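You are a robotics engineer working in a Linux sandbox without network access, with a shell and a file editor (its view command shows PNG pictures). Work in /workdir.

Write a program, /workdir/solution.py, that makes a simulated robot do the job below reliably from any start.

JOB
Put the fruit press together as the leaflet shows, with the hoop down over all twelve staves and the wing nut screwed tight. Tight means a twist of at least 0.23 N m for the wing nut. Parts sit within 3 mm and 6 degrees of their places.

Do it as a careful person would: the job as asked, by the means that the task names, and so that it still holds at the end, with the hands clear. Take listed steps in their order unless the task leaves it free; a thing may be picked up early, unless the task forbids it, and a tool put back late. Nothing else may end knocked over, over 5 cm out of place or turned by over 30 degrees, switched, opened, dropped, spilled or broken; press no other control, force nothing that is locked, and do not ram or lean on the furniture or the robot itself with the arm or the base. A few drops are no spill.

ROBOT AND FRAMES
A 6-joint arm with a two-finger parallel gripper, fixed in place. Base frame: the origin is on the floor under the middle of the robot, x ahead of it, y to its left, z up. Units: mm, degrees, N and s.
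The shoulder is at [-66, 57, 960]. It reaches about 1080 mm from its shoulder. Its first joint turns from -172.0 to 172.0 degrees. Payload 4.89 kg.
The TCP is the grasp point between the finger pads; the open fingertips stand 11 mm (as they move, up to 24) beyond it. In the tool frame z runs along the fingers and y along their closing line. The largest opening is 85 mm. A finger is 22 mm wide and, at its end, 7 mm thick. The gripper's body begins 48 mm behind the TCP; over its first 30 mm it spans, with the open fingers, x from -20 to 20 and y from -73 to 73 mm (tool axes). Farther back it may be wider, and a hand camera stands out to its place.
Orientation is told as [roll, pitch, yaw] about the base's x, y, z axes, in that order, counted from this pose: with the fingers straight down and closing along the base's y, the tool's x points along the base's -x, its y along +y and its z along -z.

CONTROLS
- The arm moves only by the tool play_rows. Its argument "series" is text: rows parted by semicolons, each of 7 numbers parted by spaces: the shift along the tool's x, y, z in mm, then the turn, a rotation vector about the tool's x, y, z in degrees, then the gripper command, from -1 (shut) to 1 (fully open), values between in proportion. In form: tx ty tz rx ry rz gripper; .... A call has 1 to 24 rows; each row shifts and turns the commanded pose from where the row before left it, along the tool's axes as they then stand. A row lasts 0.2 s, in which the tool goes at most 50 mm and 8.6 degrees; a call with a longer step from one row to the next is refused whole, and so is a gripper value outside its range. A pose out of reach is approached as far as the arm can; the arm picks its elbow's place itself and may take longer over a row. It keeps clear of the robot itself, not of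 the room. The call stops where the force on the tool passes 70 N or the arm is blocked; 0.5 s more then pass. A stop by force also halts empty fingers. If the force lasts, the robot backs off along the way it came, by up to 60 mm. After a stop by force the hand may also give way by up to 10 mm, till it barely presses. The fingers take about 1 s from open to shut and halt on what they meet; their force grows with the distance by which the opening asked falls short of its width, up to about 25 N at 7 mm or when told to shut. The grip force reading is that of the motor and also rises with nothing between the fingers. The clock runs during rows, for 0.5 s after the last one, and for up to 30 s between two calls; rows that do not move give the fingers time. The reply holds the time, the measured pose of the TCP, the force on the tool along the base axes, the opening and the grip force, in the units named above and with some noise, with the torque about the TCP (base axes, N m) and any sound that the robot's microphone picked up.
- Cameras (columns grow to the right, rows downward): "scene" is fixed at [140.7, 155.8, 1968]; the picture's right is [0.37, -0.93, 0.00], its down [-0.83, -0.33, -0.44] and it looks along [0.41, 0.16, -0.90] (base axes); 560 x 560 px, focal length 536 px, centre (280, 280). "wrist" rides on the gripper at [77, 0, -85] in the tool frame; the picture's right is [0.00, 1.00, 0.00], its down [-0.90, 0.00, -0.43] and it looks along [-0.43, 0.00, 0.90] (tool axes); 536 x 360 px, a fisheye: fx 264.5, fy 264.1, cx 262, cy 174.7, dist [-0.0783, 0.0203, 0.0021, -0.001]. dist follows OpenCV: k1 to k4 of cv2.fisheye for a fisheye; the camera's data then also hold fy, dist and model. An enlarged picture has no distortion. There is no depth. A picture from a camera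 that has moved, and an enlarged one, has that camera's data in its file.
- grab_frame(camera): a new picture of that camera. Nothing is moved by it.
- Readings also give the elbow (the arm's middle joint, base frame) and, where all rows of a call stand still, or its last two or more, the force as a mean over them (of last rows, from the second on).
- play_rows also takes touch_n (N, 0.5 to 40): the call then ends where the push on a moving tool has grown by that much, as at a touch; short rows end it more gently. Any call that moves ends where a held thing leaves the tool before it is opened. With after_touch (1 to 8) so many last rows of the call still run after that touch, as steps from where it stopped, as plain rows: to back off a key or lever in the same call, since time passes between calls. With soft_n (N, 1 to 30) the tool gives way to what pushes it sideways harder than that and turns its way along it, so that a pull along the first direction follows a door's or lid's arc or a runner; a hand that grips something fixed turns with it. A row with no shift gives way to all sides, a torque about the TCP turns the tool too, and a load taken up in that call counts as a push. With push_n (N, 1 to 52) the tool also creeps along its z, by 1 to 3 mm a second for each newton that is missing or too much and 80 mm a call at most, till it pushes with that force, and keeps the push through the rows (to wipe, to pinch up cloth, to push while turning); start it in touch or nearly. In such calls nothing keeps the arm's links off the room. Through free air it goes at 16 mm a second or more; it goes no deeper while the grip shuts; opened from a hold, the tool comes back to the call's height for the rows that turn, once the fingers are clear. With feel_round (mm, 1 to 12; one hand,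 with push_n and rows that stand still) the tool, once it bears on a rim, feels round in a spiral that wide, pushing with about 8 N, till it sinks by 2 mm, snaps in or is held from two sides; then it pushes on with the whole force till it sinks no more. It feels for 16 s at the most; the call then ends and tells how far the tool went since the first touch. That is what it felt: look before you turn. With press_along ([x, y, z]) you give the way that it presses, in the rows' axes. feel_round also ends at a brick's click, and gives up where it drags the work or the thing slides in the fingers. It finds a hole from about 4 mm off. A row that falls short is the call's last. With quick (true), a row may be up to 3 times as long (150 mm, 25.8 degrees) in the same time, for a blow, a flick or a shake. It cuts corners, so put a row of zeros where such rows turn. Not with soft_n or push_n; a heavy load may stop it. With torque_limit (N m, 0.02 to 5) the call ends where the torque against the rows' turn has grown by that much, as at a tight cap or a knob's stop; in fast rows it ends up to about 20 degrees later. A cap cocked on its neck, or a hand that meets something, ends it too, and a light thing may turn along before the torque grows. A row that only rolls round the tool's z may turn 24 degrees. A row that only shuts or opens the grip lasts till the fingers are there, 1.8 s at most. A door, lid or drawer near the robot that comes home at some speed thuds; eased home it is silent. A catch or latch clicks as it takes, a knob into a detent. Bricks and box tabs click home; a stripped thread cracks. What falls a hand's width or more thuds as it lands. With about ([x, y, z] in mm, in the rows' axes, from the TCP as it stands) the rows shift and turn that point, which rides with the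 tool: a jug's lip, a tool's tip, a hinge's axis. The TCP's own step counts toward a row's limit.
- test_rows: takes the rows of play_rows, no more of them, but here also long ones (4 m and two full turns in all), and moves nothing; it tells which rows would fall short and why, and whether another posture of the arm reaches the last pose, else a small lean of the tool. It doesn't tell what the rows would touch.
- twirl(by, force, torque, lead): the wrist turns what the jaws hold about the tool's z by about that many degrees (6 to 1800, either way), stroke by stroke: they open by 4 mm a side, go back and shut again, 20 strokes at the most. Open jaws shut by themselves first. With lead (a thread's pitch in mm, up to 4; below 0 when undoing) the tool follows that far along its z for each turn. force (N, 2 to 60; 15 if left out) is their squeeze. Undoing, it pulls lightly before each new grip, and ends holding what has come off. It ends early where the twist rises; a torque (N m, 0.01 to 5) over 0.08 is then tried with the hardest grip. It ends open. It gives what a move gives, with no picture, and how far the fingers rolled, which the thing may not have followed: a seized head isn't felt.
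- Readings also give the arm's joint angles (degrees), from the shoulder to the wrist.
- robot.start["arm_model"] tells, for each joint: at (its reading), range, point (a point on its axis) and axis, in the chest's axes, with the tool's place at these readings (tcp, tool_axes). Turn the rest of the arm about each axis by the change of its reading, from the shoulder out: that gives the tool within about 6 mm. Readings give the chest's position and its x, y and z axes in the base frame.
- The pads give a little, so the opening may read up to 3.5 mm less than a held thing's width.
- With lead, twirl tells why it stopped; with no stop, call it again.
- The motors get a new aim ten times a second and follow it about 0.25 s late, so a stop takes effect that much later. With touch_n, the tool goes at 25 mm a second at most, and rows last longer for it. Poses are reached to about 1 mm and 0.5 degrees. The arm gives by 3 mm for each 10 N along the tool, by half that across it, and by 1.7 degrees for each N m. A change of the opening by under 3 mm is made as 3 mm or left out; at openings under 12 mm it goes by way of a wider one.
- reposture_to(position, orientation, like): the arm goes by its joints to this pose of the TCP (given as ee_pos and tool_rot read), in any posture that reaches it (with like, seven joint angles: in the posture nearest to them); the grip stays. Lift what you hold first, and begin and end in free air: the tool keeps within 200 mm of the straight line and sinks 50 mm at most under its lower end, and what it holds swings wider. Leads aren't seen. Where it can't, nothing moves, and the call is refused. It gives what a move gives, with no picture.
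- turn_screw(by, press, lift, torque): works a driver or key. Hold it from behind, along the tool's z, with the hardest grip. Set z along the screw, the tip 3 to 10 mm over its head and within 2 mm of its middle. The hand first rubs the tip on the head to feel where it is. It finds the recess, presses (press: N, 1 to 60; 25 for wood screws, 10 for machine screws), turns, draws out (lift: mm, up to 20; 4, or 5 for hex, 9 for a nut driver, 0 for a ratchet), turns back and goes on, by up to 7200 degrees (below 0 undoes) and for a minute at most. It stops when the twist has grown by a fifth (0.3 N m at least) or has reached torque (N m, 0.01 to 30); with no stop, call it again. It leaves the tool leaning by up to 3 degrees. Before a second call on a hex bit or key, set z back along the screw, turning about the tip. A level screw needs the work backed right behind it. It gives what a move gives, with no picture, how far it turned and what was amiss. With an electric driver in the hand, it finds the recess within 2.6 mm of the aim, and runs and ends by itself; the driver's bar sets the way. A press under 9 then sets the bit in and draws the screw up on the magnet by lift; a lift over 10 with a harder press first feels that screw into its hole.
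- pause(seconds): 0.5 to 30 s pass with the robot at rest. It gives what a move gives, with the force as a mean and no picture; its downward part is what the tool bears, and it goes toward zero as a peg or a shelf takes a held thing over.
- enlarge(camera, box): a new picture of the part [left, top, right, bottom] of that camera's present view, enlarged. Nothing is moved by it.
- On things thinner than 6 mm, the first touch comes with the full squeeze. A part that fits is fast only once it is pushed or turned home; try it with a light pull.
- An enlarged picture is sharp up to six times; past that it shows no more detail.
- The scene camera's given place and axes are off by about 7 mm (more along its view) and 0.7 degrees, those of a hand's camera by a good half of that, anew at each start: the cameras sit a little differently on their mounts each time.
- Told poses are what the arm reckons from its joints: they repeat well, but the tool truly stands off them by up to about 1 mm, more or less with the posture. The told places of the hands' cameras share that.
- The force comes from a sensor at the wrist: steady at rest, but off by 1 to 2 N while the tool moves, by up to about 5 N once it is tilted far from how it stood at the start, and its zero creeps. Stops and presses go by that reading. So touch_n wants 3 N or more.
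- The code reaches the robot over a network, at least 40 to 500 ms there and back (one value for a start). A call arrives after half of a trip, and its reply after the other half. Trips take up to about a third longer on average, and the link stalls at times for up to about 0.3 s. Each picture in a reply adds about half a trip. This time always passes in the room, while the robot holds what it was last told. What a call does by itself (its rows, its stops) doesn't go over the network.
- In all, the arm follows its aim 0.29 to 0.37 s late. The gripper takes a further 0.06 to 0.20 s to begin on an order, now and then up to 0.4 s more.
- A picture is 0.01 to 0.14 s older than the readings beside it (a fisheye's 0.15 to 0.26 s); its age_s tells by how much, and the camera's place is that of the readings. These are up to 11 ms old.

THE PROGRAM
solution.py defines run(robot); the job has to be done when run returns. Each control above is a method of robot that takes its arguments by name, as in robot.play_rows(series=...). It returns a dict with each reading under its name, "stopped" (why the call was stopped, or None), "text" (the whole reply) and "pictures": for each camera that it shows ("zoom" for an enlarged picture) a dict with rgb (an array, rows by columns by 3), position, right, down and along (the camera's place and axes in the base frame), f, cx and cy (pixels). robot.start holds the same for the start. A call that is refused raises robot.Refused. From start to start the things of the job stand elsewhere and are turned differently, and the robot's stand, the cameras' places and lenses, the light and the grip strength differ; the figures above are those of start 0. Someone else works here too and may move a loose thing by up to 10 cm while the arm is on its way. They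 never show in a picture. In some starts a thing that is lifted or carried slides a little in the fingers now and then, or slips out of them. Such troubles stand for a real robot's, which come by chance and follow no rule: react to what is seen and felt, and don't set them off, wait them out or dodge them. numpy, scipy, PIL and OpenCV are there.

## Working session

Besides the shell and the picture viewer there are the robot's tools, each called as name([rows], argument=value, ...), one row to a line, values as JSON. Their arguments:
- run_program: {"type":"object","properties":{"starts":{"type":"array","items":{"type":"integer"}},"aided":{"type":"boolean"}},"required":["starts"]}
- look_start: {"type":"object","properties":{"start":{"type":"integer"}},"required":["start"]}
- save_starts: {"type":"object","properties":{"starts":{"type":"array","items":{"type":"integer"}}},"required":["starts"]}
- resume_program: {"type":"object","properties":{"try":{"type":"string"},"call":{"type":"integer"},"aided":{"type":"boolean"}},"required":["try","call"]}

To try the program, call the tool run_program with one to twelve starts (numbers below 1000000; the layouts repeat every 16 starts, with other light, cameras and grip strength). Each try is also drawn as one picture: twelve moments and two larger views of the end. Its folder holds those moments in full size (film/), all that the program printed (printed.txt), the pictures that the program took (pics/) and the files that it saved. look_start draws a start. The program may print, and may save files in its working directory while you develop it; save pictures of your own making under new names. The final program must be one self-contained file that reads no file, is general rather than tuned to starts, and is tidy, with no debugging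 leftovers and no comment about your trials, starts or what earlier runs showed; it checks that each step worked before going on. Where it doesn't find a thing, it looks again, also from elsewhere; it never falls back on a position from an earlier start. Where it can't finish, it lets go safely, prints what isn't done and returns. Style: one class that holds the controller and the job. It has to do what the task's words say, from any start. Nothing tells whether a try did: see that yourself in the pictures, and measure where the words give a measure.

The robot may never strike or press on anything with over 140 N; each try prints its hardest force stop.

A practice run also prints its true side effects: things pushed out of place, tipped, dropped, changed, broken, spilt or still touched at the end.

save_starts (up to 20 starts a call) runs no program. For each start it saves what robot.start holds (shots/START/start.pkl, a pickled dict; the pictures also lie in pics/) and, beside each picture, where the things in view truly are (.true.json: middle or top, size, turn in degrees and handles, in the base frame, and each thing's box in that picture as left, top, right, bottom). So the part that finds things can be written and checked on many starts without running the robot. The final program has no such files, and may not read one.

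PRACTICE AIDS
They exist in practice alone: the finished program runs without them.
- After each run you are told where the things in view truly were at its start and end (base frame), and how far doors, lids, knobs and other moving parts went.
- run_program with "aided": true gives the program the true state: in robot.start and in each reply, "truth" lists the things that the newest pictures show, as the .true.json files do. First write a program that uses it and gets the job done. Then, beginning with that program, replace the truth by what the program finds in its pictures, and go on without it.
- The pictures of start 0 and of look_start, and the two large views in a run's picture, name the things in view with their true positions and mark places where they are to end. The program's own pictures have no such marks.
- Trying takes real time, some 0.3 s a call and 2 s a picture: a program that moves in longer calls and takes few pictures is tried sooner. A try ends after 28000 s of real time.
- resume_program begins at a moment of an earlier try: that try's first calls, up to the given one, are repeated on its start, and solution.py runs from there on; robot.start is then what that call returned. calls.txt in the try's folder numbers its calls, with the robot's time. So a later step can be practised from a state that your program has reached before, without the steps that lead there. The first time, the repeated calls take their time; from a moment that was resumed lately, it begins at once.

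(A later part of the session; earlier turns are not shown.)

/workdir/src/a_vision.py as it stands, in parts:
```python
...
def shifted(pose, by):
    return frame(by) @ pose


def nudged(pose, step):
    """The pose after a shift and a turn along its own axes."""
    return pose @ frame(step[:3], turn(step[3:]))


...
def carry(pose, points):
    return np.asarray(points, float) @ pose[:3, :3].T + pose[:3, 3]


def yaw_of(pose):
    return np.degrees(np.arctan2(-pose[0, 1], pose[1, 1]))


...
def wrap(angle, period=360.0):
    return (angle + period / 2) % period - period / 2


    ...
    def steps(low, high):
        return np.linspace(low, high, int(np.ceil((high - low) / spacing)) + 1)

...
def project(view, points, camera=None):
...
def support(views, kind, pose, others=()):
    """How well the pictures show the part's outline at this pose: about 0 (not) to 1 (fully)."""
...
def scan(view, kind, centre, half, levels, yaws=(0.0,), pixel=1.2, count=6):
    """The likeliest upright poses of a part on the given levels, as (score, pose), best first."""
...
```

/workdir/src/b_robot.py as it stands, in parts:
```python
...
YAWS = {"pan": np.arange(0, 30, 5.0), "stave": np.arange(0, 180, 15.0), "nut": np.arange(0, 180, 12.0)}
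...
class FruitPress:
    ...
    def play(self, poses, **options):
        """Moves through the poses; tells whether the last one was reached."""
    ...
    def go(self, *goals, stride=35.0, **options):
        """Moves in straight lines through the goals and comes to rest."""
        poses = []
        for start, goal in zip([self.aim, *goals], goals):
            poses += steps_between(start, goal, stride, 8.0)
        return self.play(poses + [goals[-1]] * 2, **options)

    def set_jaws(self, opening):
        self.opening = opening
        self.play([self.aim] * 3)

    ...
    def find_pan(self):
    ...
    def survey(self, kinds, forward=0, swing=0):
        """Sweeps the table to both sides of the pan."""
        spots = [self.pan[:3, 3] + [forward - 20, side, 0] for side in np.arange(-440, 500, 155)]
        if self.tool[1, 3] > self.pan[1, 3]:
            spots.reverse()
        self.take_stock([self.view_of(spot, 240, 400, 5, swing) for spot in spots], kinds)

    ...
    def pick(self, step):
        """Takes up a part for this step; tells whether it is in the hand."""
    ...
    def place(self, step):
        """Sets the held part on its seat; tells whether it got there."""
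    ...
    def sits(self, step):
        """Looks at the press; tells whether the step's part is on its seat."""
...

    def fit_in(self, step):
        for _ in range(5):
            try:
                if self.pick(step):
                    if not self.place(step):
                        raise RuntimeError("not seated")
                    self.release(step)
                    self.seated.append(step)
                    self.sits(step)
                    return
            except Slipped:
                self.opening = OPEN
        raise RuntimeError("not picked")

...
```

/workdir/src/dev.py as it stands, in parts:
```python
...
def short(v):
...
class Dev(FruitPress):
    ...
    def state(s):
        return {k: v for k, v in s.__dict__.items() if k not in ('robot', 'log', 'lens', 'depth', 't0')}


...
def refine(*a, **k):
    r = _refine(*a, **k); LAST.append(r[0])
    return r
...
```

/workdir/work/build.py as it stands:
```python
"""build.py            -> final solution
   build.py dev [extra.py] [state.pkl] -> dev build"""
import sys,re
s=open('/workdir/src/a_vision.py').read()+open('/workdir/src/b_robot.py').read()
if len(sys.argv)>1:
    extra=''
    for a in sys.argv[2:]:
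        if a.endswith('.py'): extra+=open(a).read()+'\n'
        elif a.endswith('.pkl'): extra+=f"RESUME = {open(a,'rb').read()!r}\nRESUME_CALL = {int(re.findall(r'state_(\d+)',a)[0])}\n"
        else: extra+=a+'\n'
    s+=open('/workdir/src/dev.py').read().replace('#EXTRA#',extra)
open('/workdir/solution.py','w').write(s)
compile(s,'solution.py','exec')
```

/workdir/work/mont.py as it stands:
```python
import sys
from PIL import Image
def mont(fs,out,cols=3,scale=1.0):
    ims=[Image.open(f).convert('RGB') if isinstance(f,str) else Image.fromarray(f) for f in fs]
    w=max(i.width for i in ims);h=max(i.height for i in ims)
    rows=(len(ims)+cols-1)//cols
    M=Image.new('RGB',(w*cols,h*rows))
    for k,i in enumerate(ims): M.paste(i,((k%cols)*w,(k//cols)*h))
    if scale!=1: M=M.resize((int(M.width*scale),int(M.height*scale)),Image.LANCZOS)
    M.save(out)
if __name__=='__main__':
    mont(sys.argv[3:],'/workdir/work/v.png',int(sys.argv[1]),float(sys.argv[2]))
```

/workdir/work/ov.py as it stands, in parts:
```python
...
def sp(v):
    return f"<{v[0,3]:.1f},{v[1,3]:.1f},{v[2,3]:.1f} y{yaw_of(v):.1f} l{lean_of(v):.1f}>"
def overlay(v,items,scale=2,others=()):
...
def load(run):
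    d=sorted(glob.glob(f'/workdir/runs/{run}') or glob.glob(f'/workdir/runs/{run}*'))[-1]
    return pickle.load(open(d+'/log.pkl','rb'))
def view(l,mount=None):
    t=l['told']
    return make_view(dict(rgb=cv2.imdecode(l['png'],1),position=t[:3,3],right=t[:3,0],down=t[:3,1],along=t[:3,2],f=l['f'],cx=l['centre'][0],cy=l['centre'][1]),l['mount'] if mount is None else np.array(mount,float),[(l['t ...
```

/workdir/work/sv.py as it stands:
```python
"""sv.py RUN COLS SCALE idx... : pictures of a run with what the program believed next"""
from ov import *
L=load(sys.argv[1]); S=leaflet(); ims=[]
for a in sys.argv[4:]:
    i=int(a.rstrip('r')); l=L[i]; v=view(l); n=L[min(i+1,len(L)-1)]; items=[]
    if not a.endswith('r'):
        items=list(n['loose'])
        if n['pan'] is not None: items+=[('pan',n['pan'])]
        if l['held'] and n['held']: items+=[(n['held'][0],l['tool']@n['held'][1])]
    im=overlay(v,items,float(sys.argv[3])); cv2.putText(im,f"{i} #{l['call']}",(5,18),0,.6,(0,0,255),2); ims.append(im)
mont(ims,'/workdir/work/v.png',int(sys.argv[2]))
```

resume_program(try="012_start0", call=338)

```text
start 0: the program ran to its end; ended at 840 s after 88 calls; force stops 0; side effects: press nut is still touched; picture: runs/013_start0/film.png
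truly, at the start (base frame, mm): fruit press pan middle [609.0, 256.0, 1008.0], turned -96.0 degrees; beech stave middle [515.0, 612.0, 962.0], turned -90.0 degrees; beech stave middle [515.0, 555.0, 962.0], turned -90.0 degrees; beech stave middle [515.0, 498.0, 962.0], turned -90.0 degrees; beech stave middle [575.0, 612.0, 962.0], turned -90.0 degrees; beech stave middle [575.0, 555.0, 962.0], turned -90.0 degrees; beech stave middle [575.0, 498.0, 962.0], turned -90.0 degrees; beech stave middle [635.0, 612.0, 962.0], turned -90.0 degrees; beech stave middle [635.0, 555.0, 962.0], turned -90.0 degrees; beech stave middle [635.0, 498.0, 962.0], turned -90.0 degrees; beech stave middle [695.0, 612.0, 962.0], turned -90.0 degrees; beech stave middle [695.0, 555.0, 962.0], turned -90.0 degrees; beech stave middle [695.0, 498.0, 962.0], turned -90.0 degrees; strainer disc middle [478.0, 55.0, 919.0], turned -85.0 degrees; pressing ram middle [517.0, -93.0, 955.0], turned -90.0 degrees; basket hoop middle [673.0, -71.0, 924.0], turned -90.0 degrees
truly, at the end (base frame, mm): fruit press pan middle [609.0, 256.0, 1008.0], turned -96.0 degrees; beech stave middle [656.0, 305.0, 994.0], turned 145.0 degrees; beech stave middle [670.0, 218.0, 994.0], turned -126.0 degrees; beech stave middle [614.0, 193.0, 994.0], turned 174.0 degrees; beech stave middle [594.0, 311.0, 994.0], turned -156.0 degrees; beech stave middle [681.0, 249.0, 994.0], turned -96.0 degrees; beech stave middle [646.0, 198.0, 994.0], turned -154.0 degrees; beech stave middle [570.0, 291.0, 994.0], turned -125.0 degrees; beech stave middle [626.0, 316.0, 994.0], turned 174.0 degrees; beech stave middle [563.0, 229.0, 994.0], turned 114.0 degrees; beech stave middle [433.0, 193.0, 905.0], turned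 13.0 degrees; beech stave middle [584.0, 204.0, 994.0], turned 144.0 degrees; pressing ram middle [621.0, 254.0, 990.0], turned -62.0 degrees; basket hoop middle [673.0, -71.0, 924.0], turned -90.0 degrees; round pressing block middle [620.0, 254.0, 1080.0], turned -80.0 degrees; round pressing block middle [620.0, 254.0, 1044.0], turned -101.0 degrees
16) = True  pan<620.3,255.9,898.5 y174.5 l0.0> s[0.86]
  #395 sits(block 3) = [0.85,<0.1,0.2,-0.4 y0.0 l0.0>]
#395 fit_in(block 3) = None
#395 t786 real114 > fit_in(washer)
  #395 t786 real114 > pick(washer)
      #397 review(washer<508.5,726.9,898.4 y-0.0 l0.0>s0.68) = view17
    #397 find(washer) = [washer<508.5,726.9,898.4 y-0.0 l0.0>s0.68,view17]
    #397 grips_on(washer<508.5,726.9,898.4 y-0.0 l0.0>s0.68,washer) = [[45,0],[30,0],[60,0],[45,10],[15,0],[30,10],..]
    #401 t798 play{'touch_n': 5} n3 ok=True <507.7,727.5,923.5 y45.2 l0.1> err[-0.8  0.4  0.9][ 0.1 -0.   0.2] F[-0.6 -1.1  1.1] M[0.16 -0.10 0.01] w56.1
  #403 pick(washer) = True
  #403 t802 real127 > place(washer)
    #403 seat_yaw(washer) = 210
    #405 measure_held() = True s[0.83,0.82,0.31] moved<-0.0,1.0,-0.6 y-0.0 l0.1>[ 0.   0.1 -0. ] w39.7
    #406 track_pan(view20) = True  pan<620.3,255.7,898.5 y174.7 l0.0> s[0.81]
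      #408 t812 play{'touch_n': 6} n4 ok=False <620.9,255.8,1112.7 y25.0 l0.0> err[ 0.9  0.5 14.4][-0.1 -0.1  0.1] F[-0.3 -1.1  1.1] M[0.17 -0.11 0.00] w39.3
    #408 lower(washer,210) = True gap-0.6
  #408 place(washer) = True
  #410 release(washer) = None
    #412 track_pan(view21) = True  pan<620.3,255.9,898.6 y174.5 l0.0> s[0.81]
  #412 sits(washer) = [0.76,<-0.3,-0.2,0.1 y0.0 l0.0>]
#412 fit_in(washer) = None
#412 t818 real148 > pick(wing nut)
      #414 track_pan(view22) = True  pan<620.2,255.7,898.4 y174.4 l0.0> s[0.82]
    #414 review(nut<684.5,429.1,908.5 y0.0 l0.0>s0.64) = view22
  #414 find(nut) = [nut<684.5,429.1,908.5 y0.0 l0.0>s0.64,view22]
  #414 grips_on(nut<684.5,429.1,908.5 y0.0 l0.0>s0.64,wing nut) = [[0.01,0],[180.01,0],[0.01,25],[0.01,15],[180.01,15],[180.01,25]]
  #418 t829 play{'touch_n': 5} n4 ok=True <684.2,429.8,937.3 y-0.0 l0.5> err[-0.3  0.5  1.1][ 0.5  0.  -0.2] F[-0.3 -1.2  0.6] M[0.18 -0.05 0.00] w43.7
#420 pick(wing nut) = True
#420 t833 real160 > place(wing nut)
  #420 seat_yaw(wing nut) = 210
  #422 measure_held() = True s[0.75,0.72,0.25] moved<-0.3,0.9,0.2 y0.1 l0.6>[-0.1  0.6  0.1] w27.9
  #423 track_pan(view25) = True  pan<620.3,256.0,898.7 y174.5 l0.0> s[0.85]
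    #425 t840 play{'touch_n': 6} n4 ok=False <619.6,255.1,1136.5 y24.0 l1.1> err[-0.6 -0.2 25. ][ 0.2  0.1 -0.2] F[-0.4 -0.8  1.9] M[0.01 -0.16 -0.03] w27.9
    #426 measure_held() = True s[0.75,0.74,0.19] moved<0.1,-0.2,-0.3 y0.0 l0.0>[-0. -0. -0.] w27.9
  #426 lower(wing nut,210) = True gap9.7
#426 place(wing nut) = True
END real 174.29478979110718 sim 840.2 calls 426 pics 27
```

```bash
cd /workdir && cat runs/013_start0/printed.txt | cut -c1-260 | head -70; diff <(cut -c1-60 runs/012_start0/calls.txt | head -340) <(cut -c1-60 runs/013_start0/calls.txt | head -340) | head -20
```

```text
#339 t0 real1 > fit_in(block 1)
  #339 t0 real1 > pick(block 1)
        #340 t680 play n10 ok=False <641.1,86.0,1150.5 y7.9 l7.7> err[ -0.4   0.4 -10.3][-0.   0.3 -0.5] F[-0.3 -0.7  0.9] M[0.09 -0.07 -0.02] w14.1
        #341 track_pan(view0) = True  pan<620.3,255.7,898.5 y174.6 l0.0> s[0.65]
      #341 review(block<634.6,85.2,908.3 y-0.0 l0.0>s0.74) = view0
    #341 find(block) = [block<634.6,85.2,908.3 y-0.0 l0.0>s0.74,view0]
    #341 grips_on(block<634.6,85.2,908.3 y-0.0 l0.0>s0.74,block 1) = [[135,28],[30,35],[120,28],[45,35],[135,35],[45,28],..]
    #346 t692 play{'touch_n': 5} n3 ok=True <635.2,83.9,934.0 y135.0 l28.1> err[-1.   0.5  0.2][0.  0.1 0. ] F[-0.7 -0.1  1.2] M[-0.06 -0.15 -0.02] w69.9
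  #348 pick(block 1) = True
  #348 t695 real16 > place(block 1)
    #348 seat_yaw(block 1) = 210
    #350 measure_held() = True s[0.85,0.85,0.25] moved<0.9,0.8,-0.2 y-0.0 l0.2>[-0.1 -0.2  0. ] w53.5
    #351 track_pan(view3) = True  pan<620.7,255.8,898.7 y174.4 l0.0> s[0.76]
      #353 t707 play{'touch_n': 6} n6 ok=False <618.5,254.4,1059.3 y24.2 l28.0> err[-0.1  0.  15. ][ 0.   0.1 -0.2] F[-1.5 -1.3  1.3] M[0.18 -0.28 0.03] w53.5
    #353 lower(block 1,210) = True gap-0.0
  #353 place(block 1) = True
  #355 release(block 1) = None
    #357 track_pan(view4) = True  pan<620.4,256.0,898.6 y174.5 l0.0> s[0.83]
  #357 sits(block 1) = [0.88,<0.3,0.2,-0.5 y0.0 l0.0>]
#357 fit_in(block 1) = None
#357 t713 real38 > fit_in(block 2)
  #357 t713 real38 > pick(block 2)
        #359 track_pan(view5) = True  pan<619.9,255.8,898.3 y174.5 l0.0> s[0.83]
        #363 t725 real47 > take_stock([view6,view7],{'nut': None})
        #363 take_stock([view6,view7],{'nut': None}) = None
          loose block<500.6,418.9,908.4 y-0.0 l0.0>s0.77 block<715.5,68.4,908.4 y-0.0 l0.0>s0.74 washer<508.9,727.0,898.1 y-0.0 l0.0>s0.68 nut<684.4,429.3,908.4 y-0.3 l0.0>s0.64
      #363 review(block<500.6,418.9,908.4 y-0.0 l0.0>s0.77) = view5
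    #363 find(block) = [block<500.6,418.9,908.4 y-0.0 l0.0>s0.77,view5]
    #363 grips_on(block<500.6,418.9,908.4 y-0.0 l0.0>s0.77,block 2) = [[45,10],[60,10],[45,25],[75,10],[60,25],[45,35],..]
    #367 t739 play{'touch_n': 5} n3 ok=True <501.9,420.3,932.9 y45.2 l9.8> err[-1.  -1.2 -0.1][ 0.1 -0.2  0.2] F[-0.9 -0.8  1.1] M[0.11 -0.13 -0.01] w70.8
  #369 pick(block 2) = True
  #369 t743 real67 > place(block 2)
    #369 seat_yaw(block 2) = 195
    #371 measure_held() = True s[0.81,0.81,0.27] moved<0.5,0.3,-0.3 y0.0 l0.1>[-0.   0.1  0. ] w52.5
    #372 track_pan(view10) = True  pan<620.7,255.6,898.6 y174.6 l0.0> s[0.79]
      #374 t752 play{'touch_n': 6} n5 ok=False <622.1,255.0,1076.0 y10.1 l9.6> err[ 0.1 -0.4 15.1][-0.1 -0.3  0.3] F[ 0.  -1.2  1.5] M[0.18 -0.06 0.03] w52.5
    #374 lower(block 2,195) = True gap0.1
  #374 place(block 2) = True
  #376 release(block 2) = None
    #378 track_pan(view11) = True  pan<620.4,255.8,898.6 y174.7 l0.0> s[0.84]
  #378 sits(block 2) = [0.84,<-0.1,0.6,-0.3 y-0.0 l0.0>]
#378 fit_in(block 2) = None
#378 t758 real86 > fit_in(block 3)
  #378 t758 real86 > pick(block 3)
        #380 track_pan(view12) = True  pan<620.2,255.7,898.5 y174.7 l0.0> s[0.76]
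      #380 review(block<715.5,68.3,908.4 y-0.0 l0.0>s0.74) = view12
    #380 find(block) = [block<715.5,68.3,908.4 y-0.0 l0.0>s0.74,view12]
    #380 grips_on(block<715.5,68.3,908.4 y-0.0 l0.0>s0.74,block 3) = [[0,10],[15,10],[345,10],[0,25],[15,25],[345,25],..]
    #384 t768 play{'touch_n': 5} n3 ok=True <719.2,68.1,932.2 y0.1 l10.2> err[ 0.2 -0.1 -0.3][0.  0.2 0.1] F[-1.  -1.5  1.2] M[0.21 -0.11 0.03] w70.3
  #386 pick(block 3) = True
  #386 t772 real97 > place(block 3)
    #386 seat_yaw(block 3) = 195
    #388 measure_held() = True s[0.83,0.83,0.23] moved<0.4,0.5,-0.6 y0.0 l0.1>[-0.1  0.   0. ] w54.0
    #389 track_pan(view15) = True  pan<620.6,255.9,898.6 y174.7 l0.0> s[0.81]
      #391 t781 play{'touch_n': 6} n5 ok=False <623.8,255.6,1093.5 y9.7 l10.3> err[-0.1 -0.2 14.5][-0.   0.1 -0. ] F[-0.4 -1.   2.1] M[0.19 -0.16 0.04] w54.0
    #391 lower(block 3,195) = True gap-0.5
  #391 place(block 3) = True
  #393 release(block 3) = None
    #395 track_pan(view16) = True  pan<620.3,255.9,898.5 y174.5 l0.0> s[0.86]
  #395 sits(block 3) = [0.85,<0.1,0.2,-0.4 y0.0 l0.0>]
#395 fit_in(block 3) = None
#395 t786 real114 > fit_in(washer)
  #395 t786 real114 > pick(washer)
      #397 review(washer<508.5,726.9,898.4 y-0.0 l0.0>s0.68) = view17
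    #397 find(washer) = [washer<508.5,726.9,898.4 y-0.0 l0.0>s0.68,view17]
    #397 grips_on(washer<508.5,726.9,898.4 y-0.0 l0.0>s0.68,washer) = [[45,0],[30,0],[60,0],[45,10],[15,0],[30,10],..]
    #401 t798 play{'touch_n': 5} n3 ok=True <507.7,727.5,923.5 y45.2 l0.1> err[-0.8  0.4  0.9][ 0.1 -0.   0.2] F[-0.6 -1.1  1.1] M[0.16 -0.10 0.01] w56.1
  #403 pick(washer) = True
  #403 t802 real127 > place(washer)
    #403 seat_yaw(washer) = 210
253,320c253,320
< 253 506.3 s play_rows
< 254 507.8 s play_rows
< 255 509.1 s play_rows
< 256 510.6 s play_rows
< 257 511.9 s play_rows
< 258 513.4 s play_rows
< 259 514.6 s play_rows
< 260 516.1 s play_rows
< 261 517.4 s play_rows
< 262 519.9 s play_rows
< 263 520.0 s enlarge
< 264 520.2 s enlarge
< 265 521.7 s play_rows
< 266 530.1 s play_rows
< 267 531.3 s play_rows
< 268 533.3 s play_rows
< 269 535.1 s play_rows
< 270 538.6 s play_rows
< 271 538.7 s enlarge
```

View /workdir/runs/013_start0/film.png

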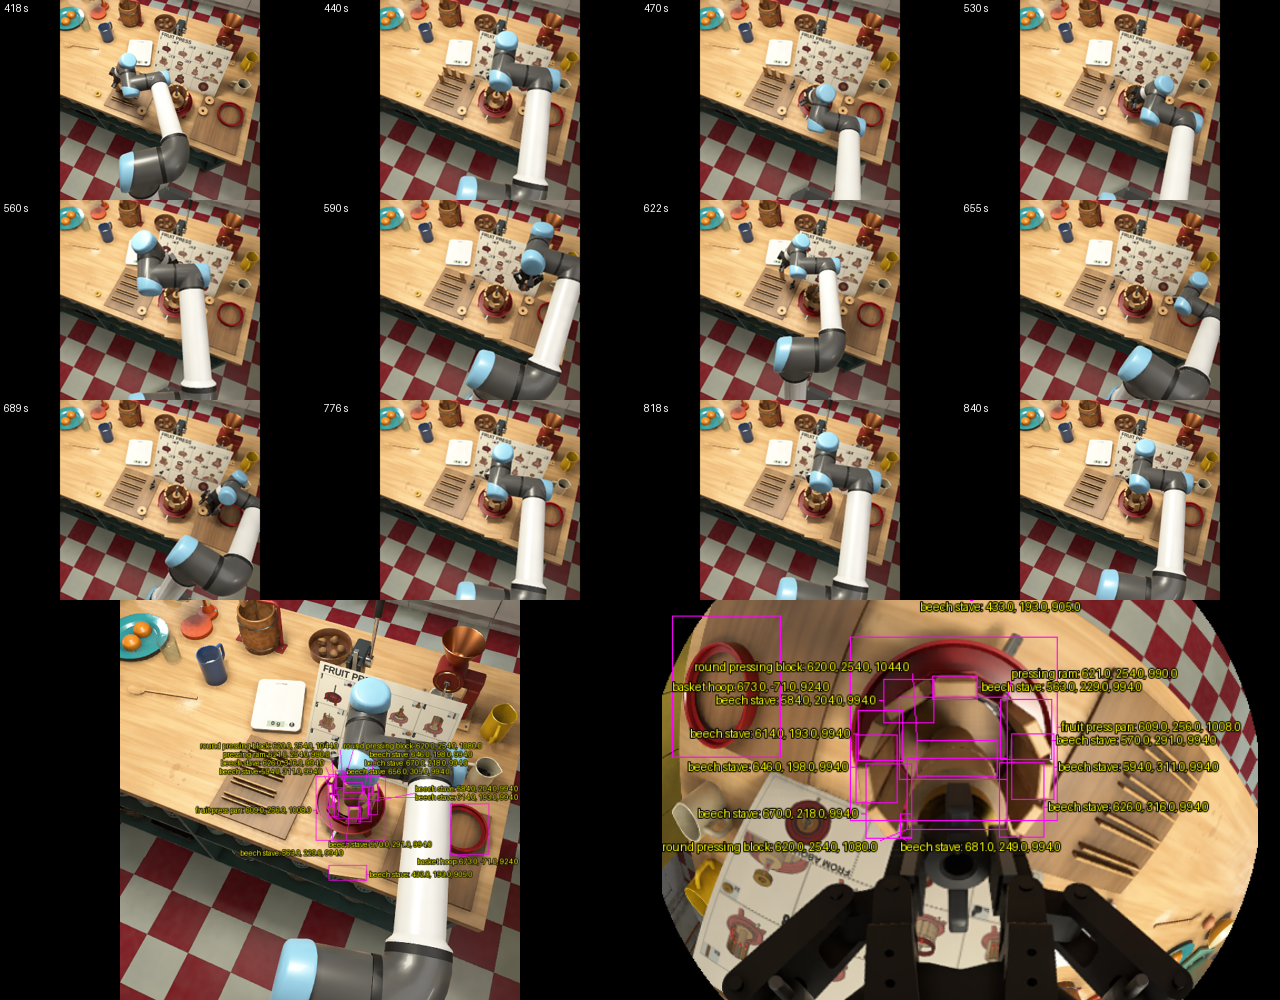

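```bash
cd /workdir
python - <<'EOF'
p='/workdir/src/b_robot.py'
s=open(p).read()
s=s.replace('''    def fit_in(self, step):''','''    def roll(self, angle, **options):
        """Rolls the hand about its own axis; clockwise from above is positive."""
        count = int(abs(angle) / 20) + 1
        return self.play([nudged(self.aim, [0, 0, 0, 0, 0, angle * i / count]) for i in range(1, count + 1)]
                         + [nudged(self.aim, [0, 0, 0, 0, 0, angle])], **options)

    def fit_in(self, step):''')
open(p,'w').write(s)
EOF
cat > work/x_nut.py <<'EOF'
def MAIN(d):
    d.find_pan(); d.survey(dict.fromkeys(st.kind for st in d.steps))
    d.fixtures = [(part.pose, [(-30, 30, -14, 14, 0, 18)]) for part in d.loose if part.kind == "stave"]
    for st in d.steps[:2] + d.steps[15:19]: d.fit_in(st)
    st = d.steps[19]
    for _ in range(3):
        if d.pick(st): break
    d.place(st)
    pickle.dump(d.state(), open(f'state_{d.robot.n:04d}.pkl', 'wb'))
    d.held = None
    for k in range(14):
        z0 = d.tool[2, 3]; y0 = yaw_of(d.tool)
        ok = d.roll(180 if k else 90, push_n=4, torque_limit=0.3)
        print('stroke', k, ok, 'dz', d.tool[2, 3] - z0, 'turn', wrap(y0 - yaw_of(d.tool) - 90) + 90, d.robot.last['text'].replace('\n', ' | ')[:900])
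        if not ok: break
        d.aim = d.tool
        d.set_jaws(80); d.aim = d.tool
        d.roll(-180)
        d.set_jaws(0)
        print('   regrip', short(d.tool), d.width, d.force, d.moment.tolist())
    d.set_jaws(60); d.go(shifted(d.aim, [0, 0, 40]))
    d.seated.append(st); d.sits(st)
EOF
python work/build.py dev work/x_nut.py && echo ok
```

```text
ok
```

run_program(starts=[1])

```text
start 1: the program ran to its end; ended at 443 s after 184 calls; force stops 0; side effects: none; picture: runs/014_start1/film.png
truly, at the start (base frame, mm): fruit press pan middle [570.0, 238.0, 1008.0], turned -93.0 degrees; beech stave middle [515.0, 612.0, 962.0], turned -90.0 degrees; beech stave middle [515.0, 555.0, 962.0], turned -90.0 degrees; beech stave middle [515.0, 498.0, 962.0], turned -90.0 degrees; beech stave middle [575.0, 612.0, 962.0], turned -90.0 degrees; beech stave middle [575.0, 555.0, 962.0], turned -90.0 degrees; beech stave middle [575.0, 498.0, 962.0], turned -90.0 degrees; beech stave middle [635.0, 612.0, 962.0], turned -90.0 degrees; beech stave middle [635.0, 555.0, 962.0], turned -90.0 degrees; beech stave middle [635.0, 498.0, 962.0], turned -90.0 degrees; beech stave middle [695.0, 612.0, 962.0], turned -90.0 degrees; beech stave middle [695.0, 555.0, 962.0], turned -90.0 degrees; beech stave middle [695.0, 498.0, 962.0], turned -90.0 degrees; strainer disc middle [517.0, 43.0, 919.0], turned -90.0 degrees; pressing ram middle [526.0, -102.0, 955.0], turned 77.0 degrees; basket hoop middle [673.0, -71.0, 924.0], turned -90.0 degrees
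truly, at the end (base frame, mm): fruit press pan middle [570.0, 238.0, 1008.0], turned -93.0 degrees; beech stave middle [515.0, 612.0, 962.0], turned -90.0 degrees; beech stave middle [515.0, 555.0, 962.0], turned -90.0 degrees; beech stave middle [515.0, 498.0, 962.0], turned -90.0 degrees; beech stave middle [575.0, 612.0, 962.0], turned -90.0 degrees; beech stave middle [575.0, 555.0, 962.0], turned -90.0 degrees; beech stave middle [575.0, 498.0, 962.0], turned -90.0 degrees; beech stave middle [635.0, 612.0, 962.0], turned -90.0 degrees; beech stave middle [635.0, 555.0, 962.0], turned -90.0 degrees; beech stave middle [635.0, 498.0, 962.0], turned -90.0 degrees; beech stave middle [695.0, 612.0, 962.0], turned -90.0 degrees; beech stave middle [695.0, 555.0, 962.0], turned -90.0 degrees; beech stave middle [695.0, 498.0, 962.0], turned -90.0 degrees; strainer disc middle [581.0, 237.0, 951.0], turned -56.0 degrees; pressing ram middle [581.0, 237.0, 990.0], turned 104.0 degrees; basket hoop middle [673.0, -71.0, 924.0], turned -90.0 degrees
0>s0.71 stave<574.3,498.6,909.6 y90.5 l0.0>s0.67 stave<574.1,555.4,910.2 y90.4 l0.0>s0.64 stave<573.9,612.3,910.0 y89.8 l0.0>s0.61 stave<634.3,498.6,910.5 y90.5 l0.0>s0.61 stave<514.3,555.5,909.7 y89.8 l0.0>s0.60 stave<514.3,498.7,909.5 y90.2 l0.0>s0.59 stave<634.2,612.3,909.6 y89.8 l0.0>s0.57 stave<694.4,498.7,909.7 y91.1 l0.0>s0.56 stave<634.0,555.4,910.2 y89.4 l0.0>s0.54 stave<513.9,612.1,909.9 y91.0 l0.0>s0.53 stave<693.8,612.3,910.2 y91.4 l0.0>s0.53
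    #170 t403 real507 > take_stock([view57,view58,view59,view60,view61,view62,..],[nut])
    #170 take_stock([view57,view58,view59,view60,view61,view62,..],[nut]) = None
      loose hoop<672.9,-70.0,910.3 y-0.0 l0.0>s0.71 stave<574.3,498.6,909.6 y90.5 l0.0>s0.67 stave<574.1,555.4,910.2 y90.4 l0.0>s0.64 stave<573.9,612.3,910.0 y89.8 l0.0>s0.61 stave<634.3,498.6,910.5 y90.5 l0.0>s0.61 stave<514.3,555.5,909.7 y89.8 l0.0>s0.60 stave<514.3,498.7,909.5 y90.2 l0.0>s0.59 stave<634.2,612.3,909.6 y89.8 l0.0>s0.57 stave<694.4,498.7,909.7 y91.1 l0.0>s0.56 stave<634.0,555.4,910.2 y89.4 l0.0>s0.54 stave<513.9,612.1,909.9 y91.0 l0.0>s0.53 stave<693.8,612.3,910.2 y91.4 l0.0>s0.53
    #184 t442 real557 > take_stock([view64,view65,view66,view67,view68,view69,..],[nut])
    #184 take_stock([view64,view65,view66,view67,view68,view69,..],[nut]) = None
      loose hoop<672.9,-70.0,910.3 y-0.0 l0.0>s0.71 stave<574.3,498.6,909.6 y90.5 l0.0>s0.67 stave<574.1,555.4,910.2 y90.4 l0.0>s0.64 stave<573.9,612.3,910.0 y89.8 l0.0>s0.61 stave<634.3,498.6,910.5 y90.5 l0.0>s0.61 stave<514.3,555.5,909.7 y89.8 l0.0>s0.60 stave<514.3,498.7,909.5 y90.2 l0.0>s0.59 stave<634.2,612.3,909.6 y89.8 l0.0>s0.57 stave<694.4,498.7,909.7 y91.1 l0.0>s0.56 stave<634.0,555.4,910.2 y89.4 l0.0>s0.54 stave<513.9,612.1,909.9 y91.0 l0.0>s0.53 stave<693.8,612.3,910.2 y91.4 l0.0>s0.53
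Traceback (most recent call last):
  File "solution.py", line 1144, in run
    MAIN(d)
    ~~~~^^^
  File "solution.py", line 1114, in MAIN
    if d.pick(st): break
       ~~~~~~^^^^
  File "solution.py", line 1086, in method
    try: r = inner(s, *a, **k)
             ~~~~~^^^^^^^^^^^^
  File "solution.py", line 876, in pick
    part, first_view = self.find(step.kind)
                       ~~~~~~~~~^^^^^^^^^^^
  File "solution.py", line 1086, in method
    try: r = inner(s, *a, **k)
             ~~~~~^^^^^^^^^^^^
  File "solution.py", line 842, in find
    raise RuntimeError(f"no {kind} was found")
RuntimeError: no nut was found

END real 574.2958199977875 sim 442.1 calls 184 pics 71
```

```bash
cd /workdir && cat runs/014_start1/printed.txt | grep -v "loose" | cut -c1-200 | sed -n 8,130p; python work/sv.py 014_start1 4 0.75 46 47 48 49 50 51 52 53 54 55 56 57 58 59 60 61
```

```text
#12 find_pan() = None
#26 t54 real56 > take_stock([view6,view7,view8,view9,view10,view11,..],{'strainer': None, 'ram': None, 'stave': None, 'hoop': None,)
#26 take_stock([view6,view7,view8,view9,view10,view11,..],{'strainer': None, 'ram': None, 'stave': None, 'hoop': None,) = None
#26 t54 real91 > fit_in(strainer disc)
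  #26 t54 real91 > pick(strainer disc)
        #28 track_pan(view13) = True  pan<580.9,238.3,900.5 y176.8 l0.0> s[0.60]
      #28 review(strainer<517.1,44.0,910.1 y-0.0 l0.0>s0.63) = view13
    #28 find(strainer) = [strainer<517.1,44.0,910.1 y-0.0 l0.0>s0.63,view13]
    #28 grips_on(strainer<517.1,44.0,910.1 y-0.0 l0.0>s0.63,strainer disc) = [[345,40],[30,40],[330,40],[45,40],[315,40],[60,40],..]
    #32 t100 play{'touch_n': 5} n3 ok=True <506.8,46.7,941.8 y-15.0 l40.0> err[-0.   0.2  0.9][ 0.1  0.  -0.1] F[ 2.  -1.4 -1.3] M[0.12 0.10 0.09] w44.8
  #34 pick(strainer disc) = True
  #34 t104 real132 > place(strainer disc)
    #34 seat_yaw(strainer disc) = 195
    #36 measure_held() = True s[0.76,0.44,0.10] moved<-0.1,0.2,0.2 y0.0 l1.0>[-0.3  0.9  0. ] w22.4
    #37 track_pan(view16) = True  pan<580.0,237.8,900.4 y176.8 l0.0> s[0.83]
      #39 t119 play{'touch_n': 6} n8 ok=False <569.2,235.2,973.7 y11.8 l41.3> err[-0.1 -0.  14.6][-0.1  0.4  0. ] F[ 0.6 -0.7 -1.4] M[0.09 -0.08 0.05] w22.0
    #39 lower(strainer disc,195) = True gap-0.3
  #39 place(strainer disc) = True
  #41 release(strainer disc) = None
    #43 track_pan(view17) = True  pan<580.8,238.3,900.3 y176.7 l0.0> s[0.74]
  #43 sits(strainer disc) = [0.55,<-0.0,0.3,0.7 y0.0 l0.0>]
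#43 fit_in(strainer disc) = None
#43 t126 real160 > fit_in(ram)
  #43 t126 real160 > pick(ram)
      #45 review(ram<526.1,-101.4,910.2 y-0.0 l0.0>s0.66) = view18
    #45 find(ram) = [ram<526.1,-101.4,910.2 y-0.0 l0.0>s0.66,view18]
    #45 grips_on(ram<526.1,-101.4,910.2 y-0.0 l0.0>s0.66,ram) = [[345,30],[0,30],[345,35],[0,35],[330,30],[15,30],..]
    #49 t140 play{'touch_n': 5} n4 ok=True <520.5,-100.0,999.3 y-15.1 l29.7> err[ 0.4 -0.2 -0.5][-0.  -0.3 -0.1] F[ 1.8 -1.  -1.2] M[0.10 0.14 0.03] w61.9
  #51 pick(ram) = True
  #51 t144 real176 > place(ram)
    #51 seat_yaw(ram) = 195
    #53 measure_held() = True s[0.80,0.36,0.25,0.26,0.19] moved<0.1,0.4,0.1 y-0.0 l0.3>[-0.  -0.3  0. ] w42.2
    #54 track_pan(view21) = True  pan<580.1,238.1,900.3 y176.8 l0.0> s[0.64]
      #56 t160 play{'touch_n': 6} n8 ok=False <575.5,236.5,1034.4 y11.8 l29.5> err[ 0.5 -0.  14.7][0.2 0.1 0. ] F[ 0.9 -0.3 -1.5] M[0.04 0.00 0.03] w42.2
    #56 lower(ram,195) = True gap-0.3
  #56 place(ram) = True
  #58 release(ram) = None
    #60 track_pan(view22) = True  pan<580.4,238.3,900.4 y176.6 l0.0> s[0.77]
  #60 sits(ram) = [0.74,<-0.0,0.4,0.7 y0.0 l0.0>]
#60 fit_in(ram) = None
#60 t166 real204 > fit_in(block 1)
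  #60 t166 real204 > pick(block 1)
        #62 track_pan(view23) = True  pan<581.1,238.0,900.3 y176.8 l0.0> s[0.73]
      #62 review(block<626.9,67.5,910.4 y-0.0 l0.0>s0.70) = view23
    #62 find(block) = [block<626.9,67.5,910.4 y-0.0 l0.0>s0.70,view23]
    #62 grips_on(block<626.9,67.5,910.4 y-0.0 l0.0>s0.70,block 1) = [[75,28],[135,28],[120,28],[90,28],[60,28],[120,35],..]
    #66 t180 play{'touch_n': 5} n3 ok=True <624.0,64.2,935.6 y75.0 l27.7> err[-1.7 -1.   0.1][ 0.2 -0.3 -0.1] F[-0.9  0.9  0.7] M[-0.15 -0.09 -0.13] w70.3
  #68 pick(block 1) = True
  #68 t184 real221 > place(block 1)
    #68 seat_yaw(block 1) = 195
    #70 measure_held() = True s[0.85,0.83,0.18] moved<-0.5,1.7,-0.2 y-0.0 l0.1>[-0.1 -0.1 -0. ] w52.1
    #71 track_pan(view26) = True  pan<580.1,237.9,900.4 y176.8 l0.0> s[0.81]
      #73 t196 play{'touch_n': 6} n6 ok=False <576.0,236.9,1061.0 y11.8 l27.4> err[-0.9 -0.  15. ][ 0.  -0.2  0.1] F[ 0.8 -0.1  0.4] M[0.02 0.07 0.01] w52.1
    #73 lower(block 1,195) = True gap0.0
  #73 place(block 1) = True
  #75 release(block 1) = None
    #77 track_pan(view27) = True  pan<580.5,238.1,900.4 y176.6 l0.0> s[0.77]
  #77 sits(block 1) = [0.78,<0.7,0.2,-0.8 y0.0 l0.0>]
#77 fit_in(block 1) = None
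#77 t203 real247 > fit_in(block 2)
  #77 t203 real247 > pick(block 2)
        #79 track_pan(view28) = True  pan<581.1,238.0,900.2 y176.8 l0.0> s[0.79]
      #79 review(block<714.8,67.6,910.3 y-0.0 l0.0>s0.67) = view28
    #79 find(block) = [block<714.8,67.6,910.3 y-0.0 l0.0>s0.67,view28]
    #79 grips_on(block<714.8,67.6,910.3 y-0.0 l0.0>s0.67,block 2) = [[15,10],[30,25],[345,10],[0,10],[30,35],[30,10],..]
    #83 t215 play{'touch_n': 5} n3 ok=True <717.6,68.8,933.9 y14.8 l9.8> err[-0.5  0.2 -0.5][-0.  -0.2 -0.2] F[ 0.5 -0.4  0.1] M[0.05 0.08 0.01] w70.3
  #85 pick(block 2) = True
  #85 t219 real265 > place(block 2)
    #85 seat_yaw(block 2) = 195
    #87 measure_held() = True s[0.88,0.87,0.27] moved<-0.4,0.7,0.1 y-0.0 l0.1>[-0.1 -0.1 -0. ] w52.1
    #88 track_pan(view31) = True  pan<580.4,237.9,900.6 y176.8 l0.0> s[0.78]
      #90 t229 play{'touch_n': 6} n5 ok=False <584.7,238.6,1076.5 y11.4 l9.5> err[ 0.9  0.3 14.4][ 0.1 -0.2 -0.1] F[ 1.2 -0.5 -0.8] M[0.05 0.15 0.01] w52.1
    #90 lower(block 2,195) = True gap-0.6
  #90 place(block 2) = True
  #92 release(block 2) = None
    #94 track_pan(view32) = True  pan<580.7,238.4,900.3 y176.5 l0.0> s[0.77]
  #94 sits(block 2) = [0.75,<0.1,0.4,0.3 y0.0 l0.0>]
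#94 fit_in(block 2) = None
#94 t236 real289 > fit_in(block 3)
  #94 t236 real289 > pick(block 3)
        #96 track_pan(view33) = True  pan<580.9,238.2,900.0 y176.7 l0.0> s[0.84]
      #96 review(block<626.7,398.6,910.3 y-0.0 l0.0>s0.61) = view33
    #96 find(block) = [block<626.7,398.6,910.3 y-0.0 l0.0>s0.61,view33]
    #96 grips_on(block<626.7,398.6,910.3 y-0.0 l0.0>s0.61,block 3) = [[30,25],[285,10],[330,35],[285,25],[135,10],[330,25],..]
    #100 t248 play{'touch_n': 5} n3 ok=True <625.2,397.0,935.0 y30.3 l25.0> err[ 0.1 -1.  -0.2][-0.1  0.   0.4] F[ 0.4 -0.3 -0.2] M[0.04 0.06 0.00] w70.3
  #102 pick(block 3) = True
  #102 t252 real307 > place(block 3)
    #102 seat_yaw(block 3) = 195
    #104 measure_held() = True s[0.80,0.80,0.31] moved<-0.9,0.4,0.4 y0.0 l0.4>[ 0.4 -0.3  0. ] w53.2
    #105 track_pan(view36) = True  pan<580.1,238.0,900.4 y176.8 l0.0> s[0.81]
      #107 t262 play{'touch_n': 6} n5 ok=False <578.5,237.1,1095.9 y12.0 l24.8> err[-0.3 -0.5 14.9][-0.1  0.1 -0. ] F[1.6 0.  0.1] M[-0.01 0.14 0.00] w53.2
    #107 lower(block 3,195) = True gap-0.1
  #107 place(block 3) = True
  #109 release(block 3) = None
    #111 track_pan(view37) = True  pan<580.8,238.4,900.3 y176.5 l0.0> s[0.76]
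  #111 sits(block 3) = [0.76,<0.4,0.4,-0.2 y-0.0 l0.0>]
#111 fit_in(block 3) = None
#111 t268 real333 > fit_in(washer)
  #111 t268 real333 > pick(washer)
        #113 track_pan(view38) = True  pan<580.4,238.3,900.2 y176.5 l0.0> s[0.90]
      #113 review(washer<425.6,402.0,910.2 y-0.0 l0.0>s0.65) = view38
    #113 find(washer) = [washer<425.6,402.0,910.2 y-0.0 l0.0>s0.65,view38]
    #113 grips_on(washer<425.6,402.0,910.2 y-0.0 l0.0>s0.65,washer) = [[30,0],[45,0],[15,0],[30,10],[60,0],[45,10],..]
    #117 t280 play{'touch_n': 5} n3 ok=True <425.7,403.2,924.9 y30.1 l0.2> err[-0.6  0.   0.2][-0.1  0.2  0.1] F[ 0.4 -0.1 -0.3] M[0.02 0.06 0.01] w56.2
  #119 pick(washer) = True
  #119 t284 real349 > place(washer)
    #119 seat_yaw(washer) = 195
    #121 measure_held() = True s[0.90,0.88,0.30] moved<0.1,0.7,-0.0 y0.0 l0.2>[-0.   0.2  0. ] w38.0
    #122 track_pan(view41) = True  pan<580.8,238.3,900.3 y176.7 l0.0> s[0.79]
      #124 t293 play{'touch_n': 6} n4 ok=False <580.2,237.9,1114.0 y12.2 l0.6> err[-0.1  0.1 15.2][0.1 0.2 0.4] F[ 0.9 -0.2  0.4] M[0.07 0.03 0.01] w38.0
    #124 lower(washer,195) = True gap0.2
  #124 place(washer) = True
  #126 release(washer) = None
    #128 track_pan(view42) = True  pan<580.7,238.4,900.5 y176.5 l0.0> s[0.76]
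  #128 sits(washer) = [0.75,<0.3,-0.1,-0.1 y0.0 l0.0>]
#128 fit_in(washer) = None
#128 t299 real376 > pick(wing nut)
    #142 t323 real401 > take_stock([view43,view44,view45,view46,view47,view48,..],[nut])
    #142 take_stock([view43,view44,view45,view46,view47,view48,..],[nut]) = None
    #156 t362 real453 > take_stock([view50,view51,view52,view53,view54,view55,..],[nut])
    #156 take_stock([view50,view51,view52,view53,view54,view55,..],[nut]) = None
    #170 t403 real507 > take_stock([view57,view58,view59,view60,view61,view62,..],[nut])
    #170 take_stock([view57,view58,view59,view60,view61,view62,..],[nut]) = None
```

View /workdir/work/v.png

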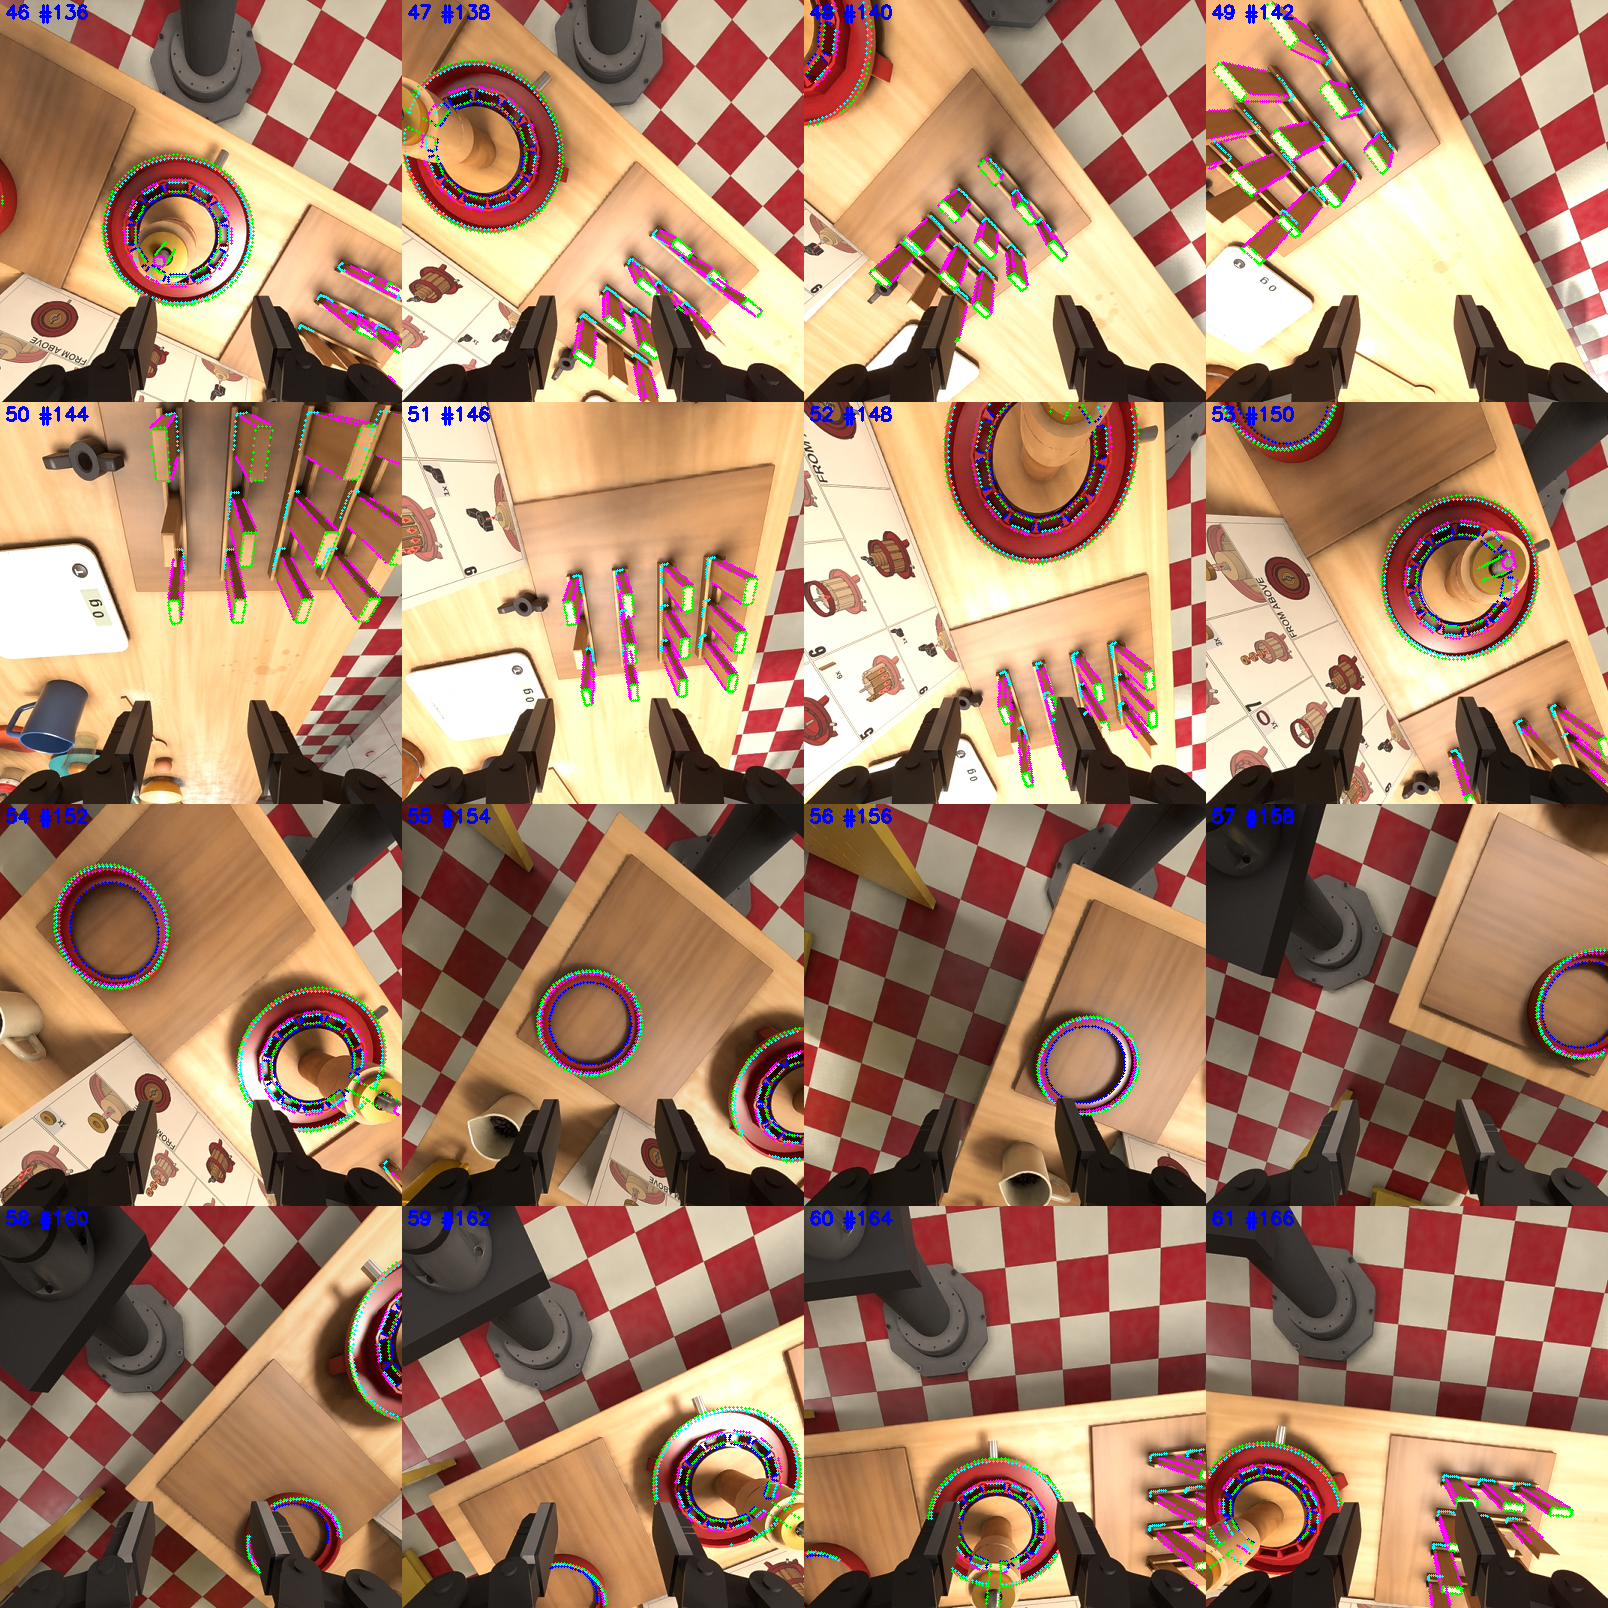

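```bash
cd /workdir/work && cat > t8.py <<'EOF'
from ov import *
L=load('014_start1'); lv=900.4
vs=[view(L[i]) for i in (50,51,52,53)]; ims=[]
for i,v in zip((50,51,52,53),vs):
    v.spot=L[i]['point']; v.half=240
    g=scan(v,'nut',v.spot,240,[lv,lv+10],YAWS['nut'])
    print(i,v.spot,[(round(s,2),sp(p)) for s,p in g])
best=g
for l in (lv,lv+10):
  for s,p in scan(vs[1],'nut',vs[1].spot,240,[l],YAWS['nut'])[:2]:
    sc,q=refine(vs[:2],'nut',p,[3,3,4,0,0,5]); print(sc,sp(q),[round(support([v],'nut',q),2) for v in vs])
    if sc>.3:
      for v in vs[:3]:
        im=overlay(v,[('nut',q)],4); c=(project(v,carry(q,[0,0,15]))*4).astype(int); im=cv2.copyMakeBorder(im,250,250,250,250,0); ims.append(im[c[1]:c[1]+500,c[0]:c[0]+500])
mont(ims,'v.png',3)
EOF
python t8.py
```

```text
50 [670.7 728.4 900.5] [(0.71, '<772.7,516.0,900.4 y-0.0 l0.0>'), (0.64, '<769.1,513.6,910.4 y-0.0 l0.0>'), (0.47, '<632.3,540.0,900.4 y108.0 l0.0>'), (0.46, '<633.5,601.2,900.4 y108.0 l0.0>'), (0.45, '<633.5,537.6,910.4 y108.0 l0.0>'), (0.44, '<634.7,596.4,910.4 y108.0 l0.0>')]
51 [670.7 573.4 900.5] [(0.65, '<773.9,515.8,900.4 y-0.0 l0.0>'), (0.6, '<770.3,513.4,910.4 y-0.0 l0.0>'), (0.52, '<573.5,598.6,900.4 y108.0 l0.0>'), (0.5, '<575.9,593.8,910.4 y108.0 l0.0>'), (0.44, '<693.5,541.0,900.4 y72.0 l0.0>'), (0.43, '<629.9,586.6,900.4 y96.0 l0.0>')]
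52 [670.7 418.4 900.5] [(0.5, '<773.9,516.8,900.4 y60.0 l0.0>'), (0.5, '<770.3,510.8,910.4 y60.0 l0.0>'), (0.41, '<763.1,498.8,900.4 y-0.0 l0.0>'), (0.4, '<573.5,482.0,900.4 y108.0 l0.0>'), (0.39, '<574.7,477.2,910.4 y108.0 l0.0>'), (0.39, '<760.7,494.0,910.4 y-0.0 l0.0>')]
53 [670.7 263.4 900.5] [(0.37, '<895.1,345.0,910.4 y72.0 l0.0>'), (0.37, '<764.3,496.2,900.4 y12.0 l0.0>'), (0.37, '<544.7,178.2,910.4 y168.0 l0.0>'), (0.37, '<542.3,175.8,900.4 y168.0 l0.0>'), (0.36, '<901.1,347.4,900.4 y96.0 l0.0>'), (0.36, '<575.9,474.6,910.4 y84.0 l0.0>')]
0.42851299197083703 <772.8,515.5,900.0 y-1.3 l0.0> [0.51, 0.35, 0.21, 0.34]
0.21677737828153096 <573.9,597.3,903.1 y107.3 l0.0> [0.14, 0.29, -0.03, 0.0]
0.4165485558165553 <772.1,515.1,901.8 y-1.3 l0.0> [0.49, 0.34, 0.24, 0.33]
0.21321629484805618 <574.9,595.6,906.4 y107.6 l0.0> [0.13, 0.3, -0.01, 0.0]
```

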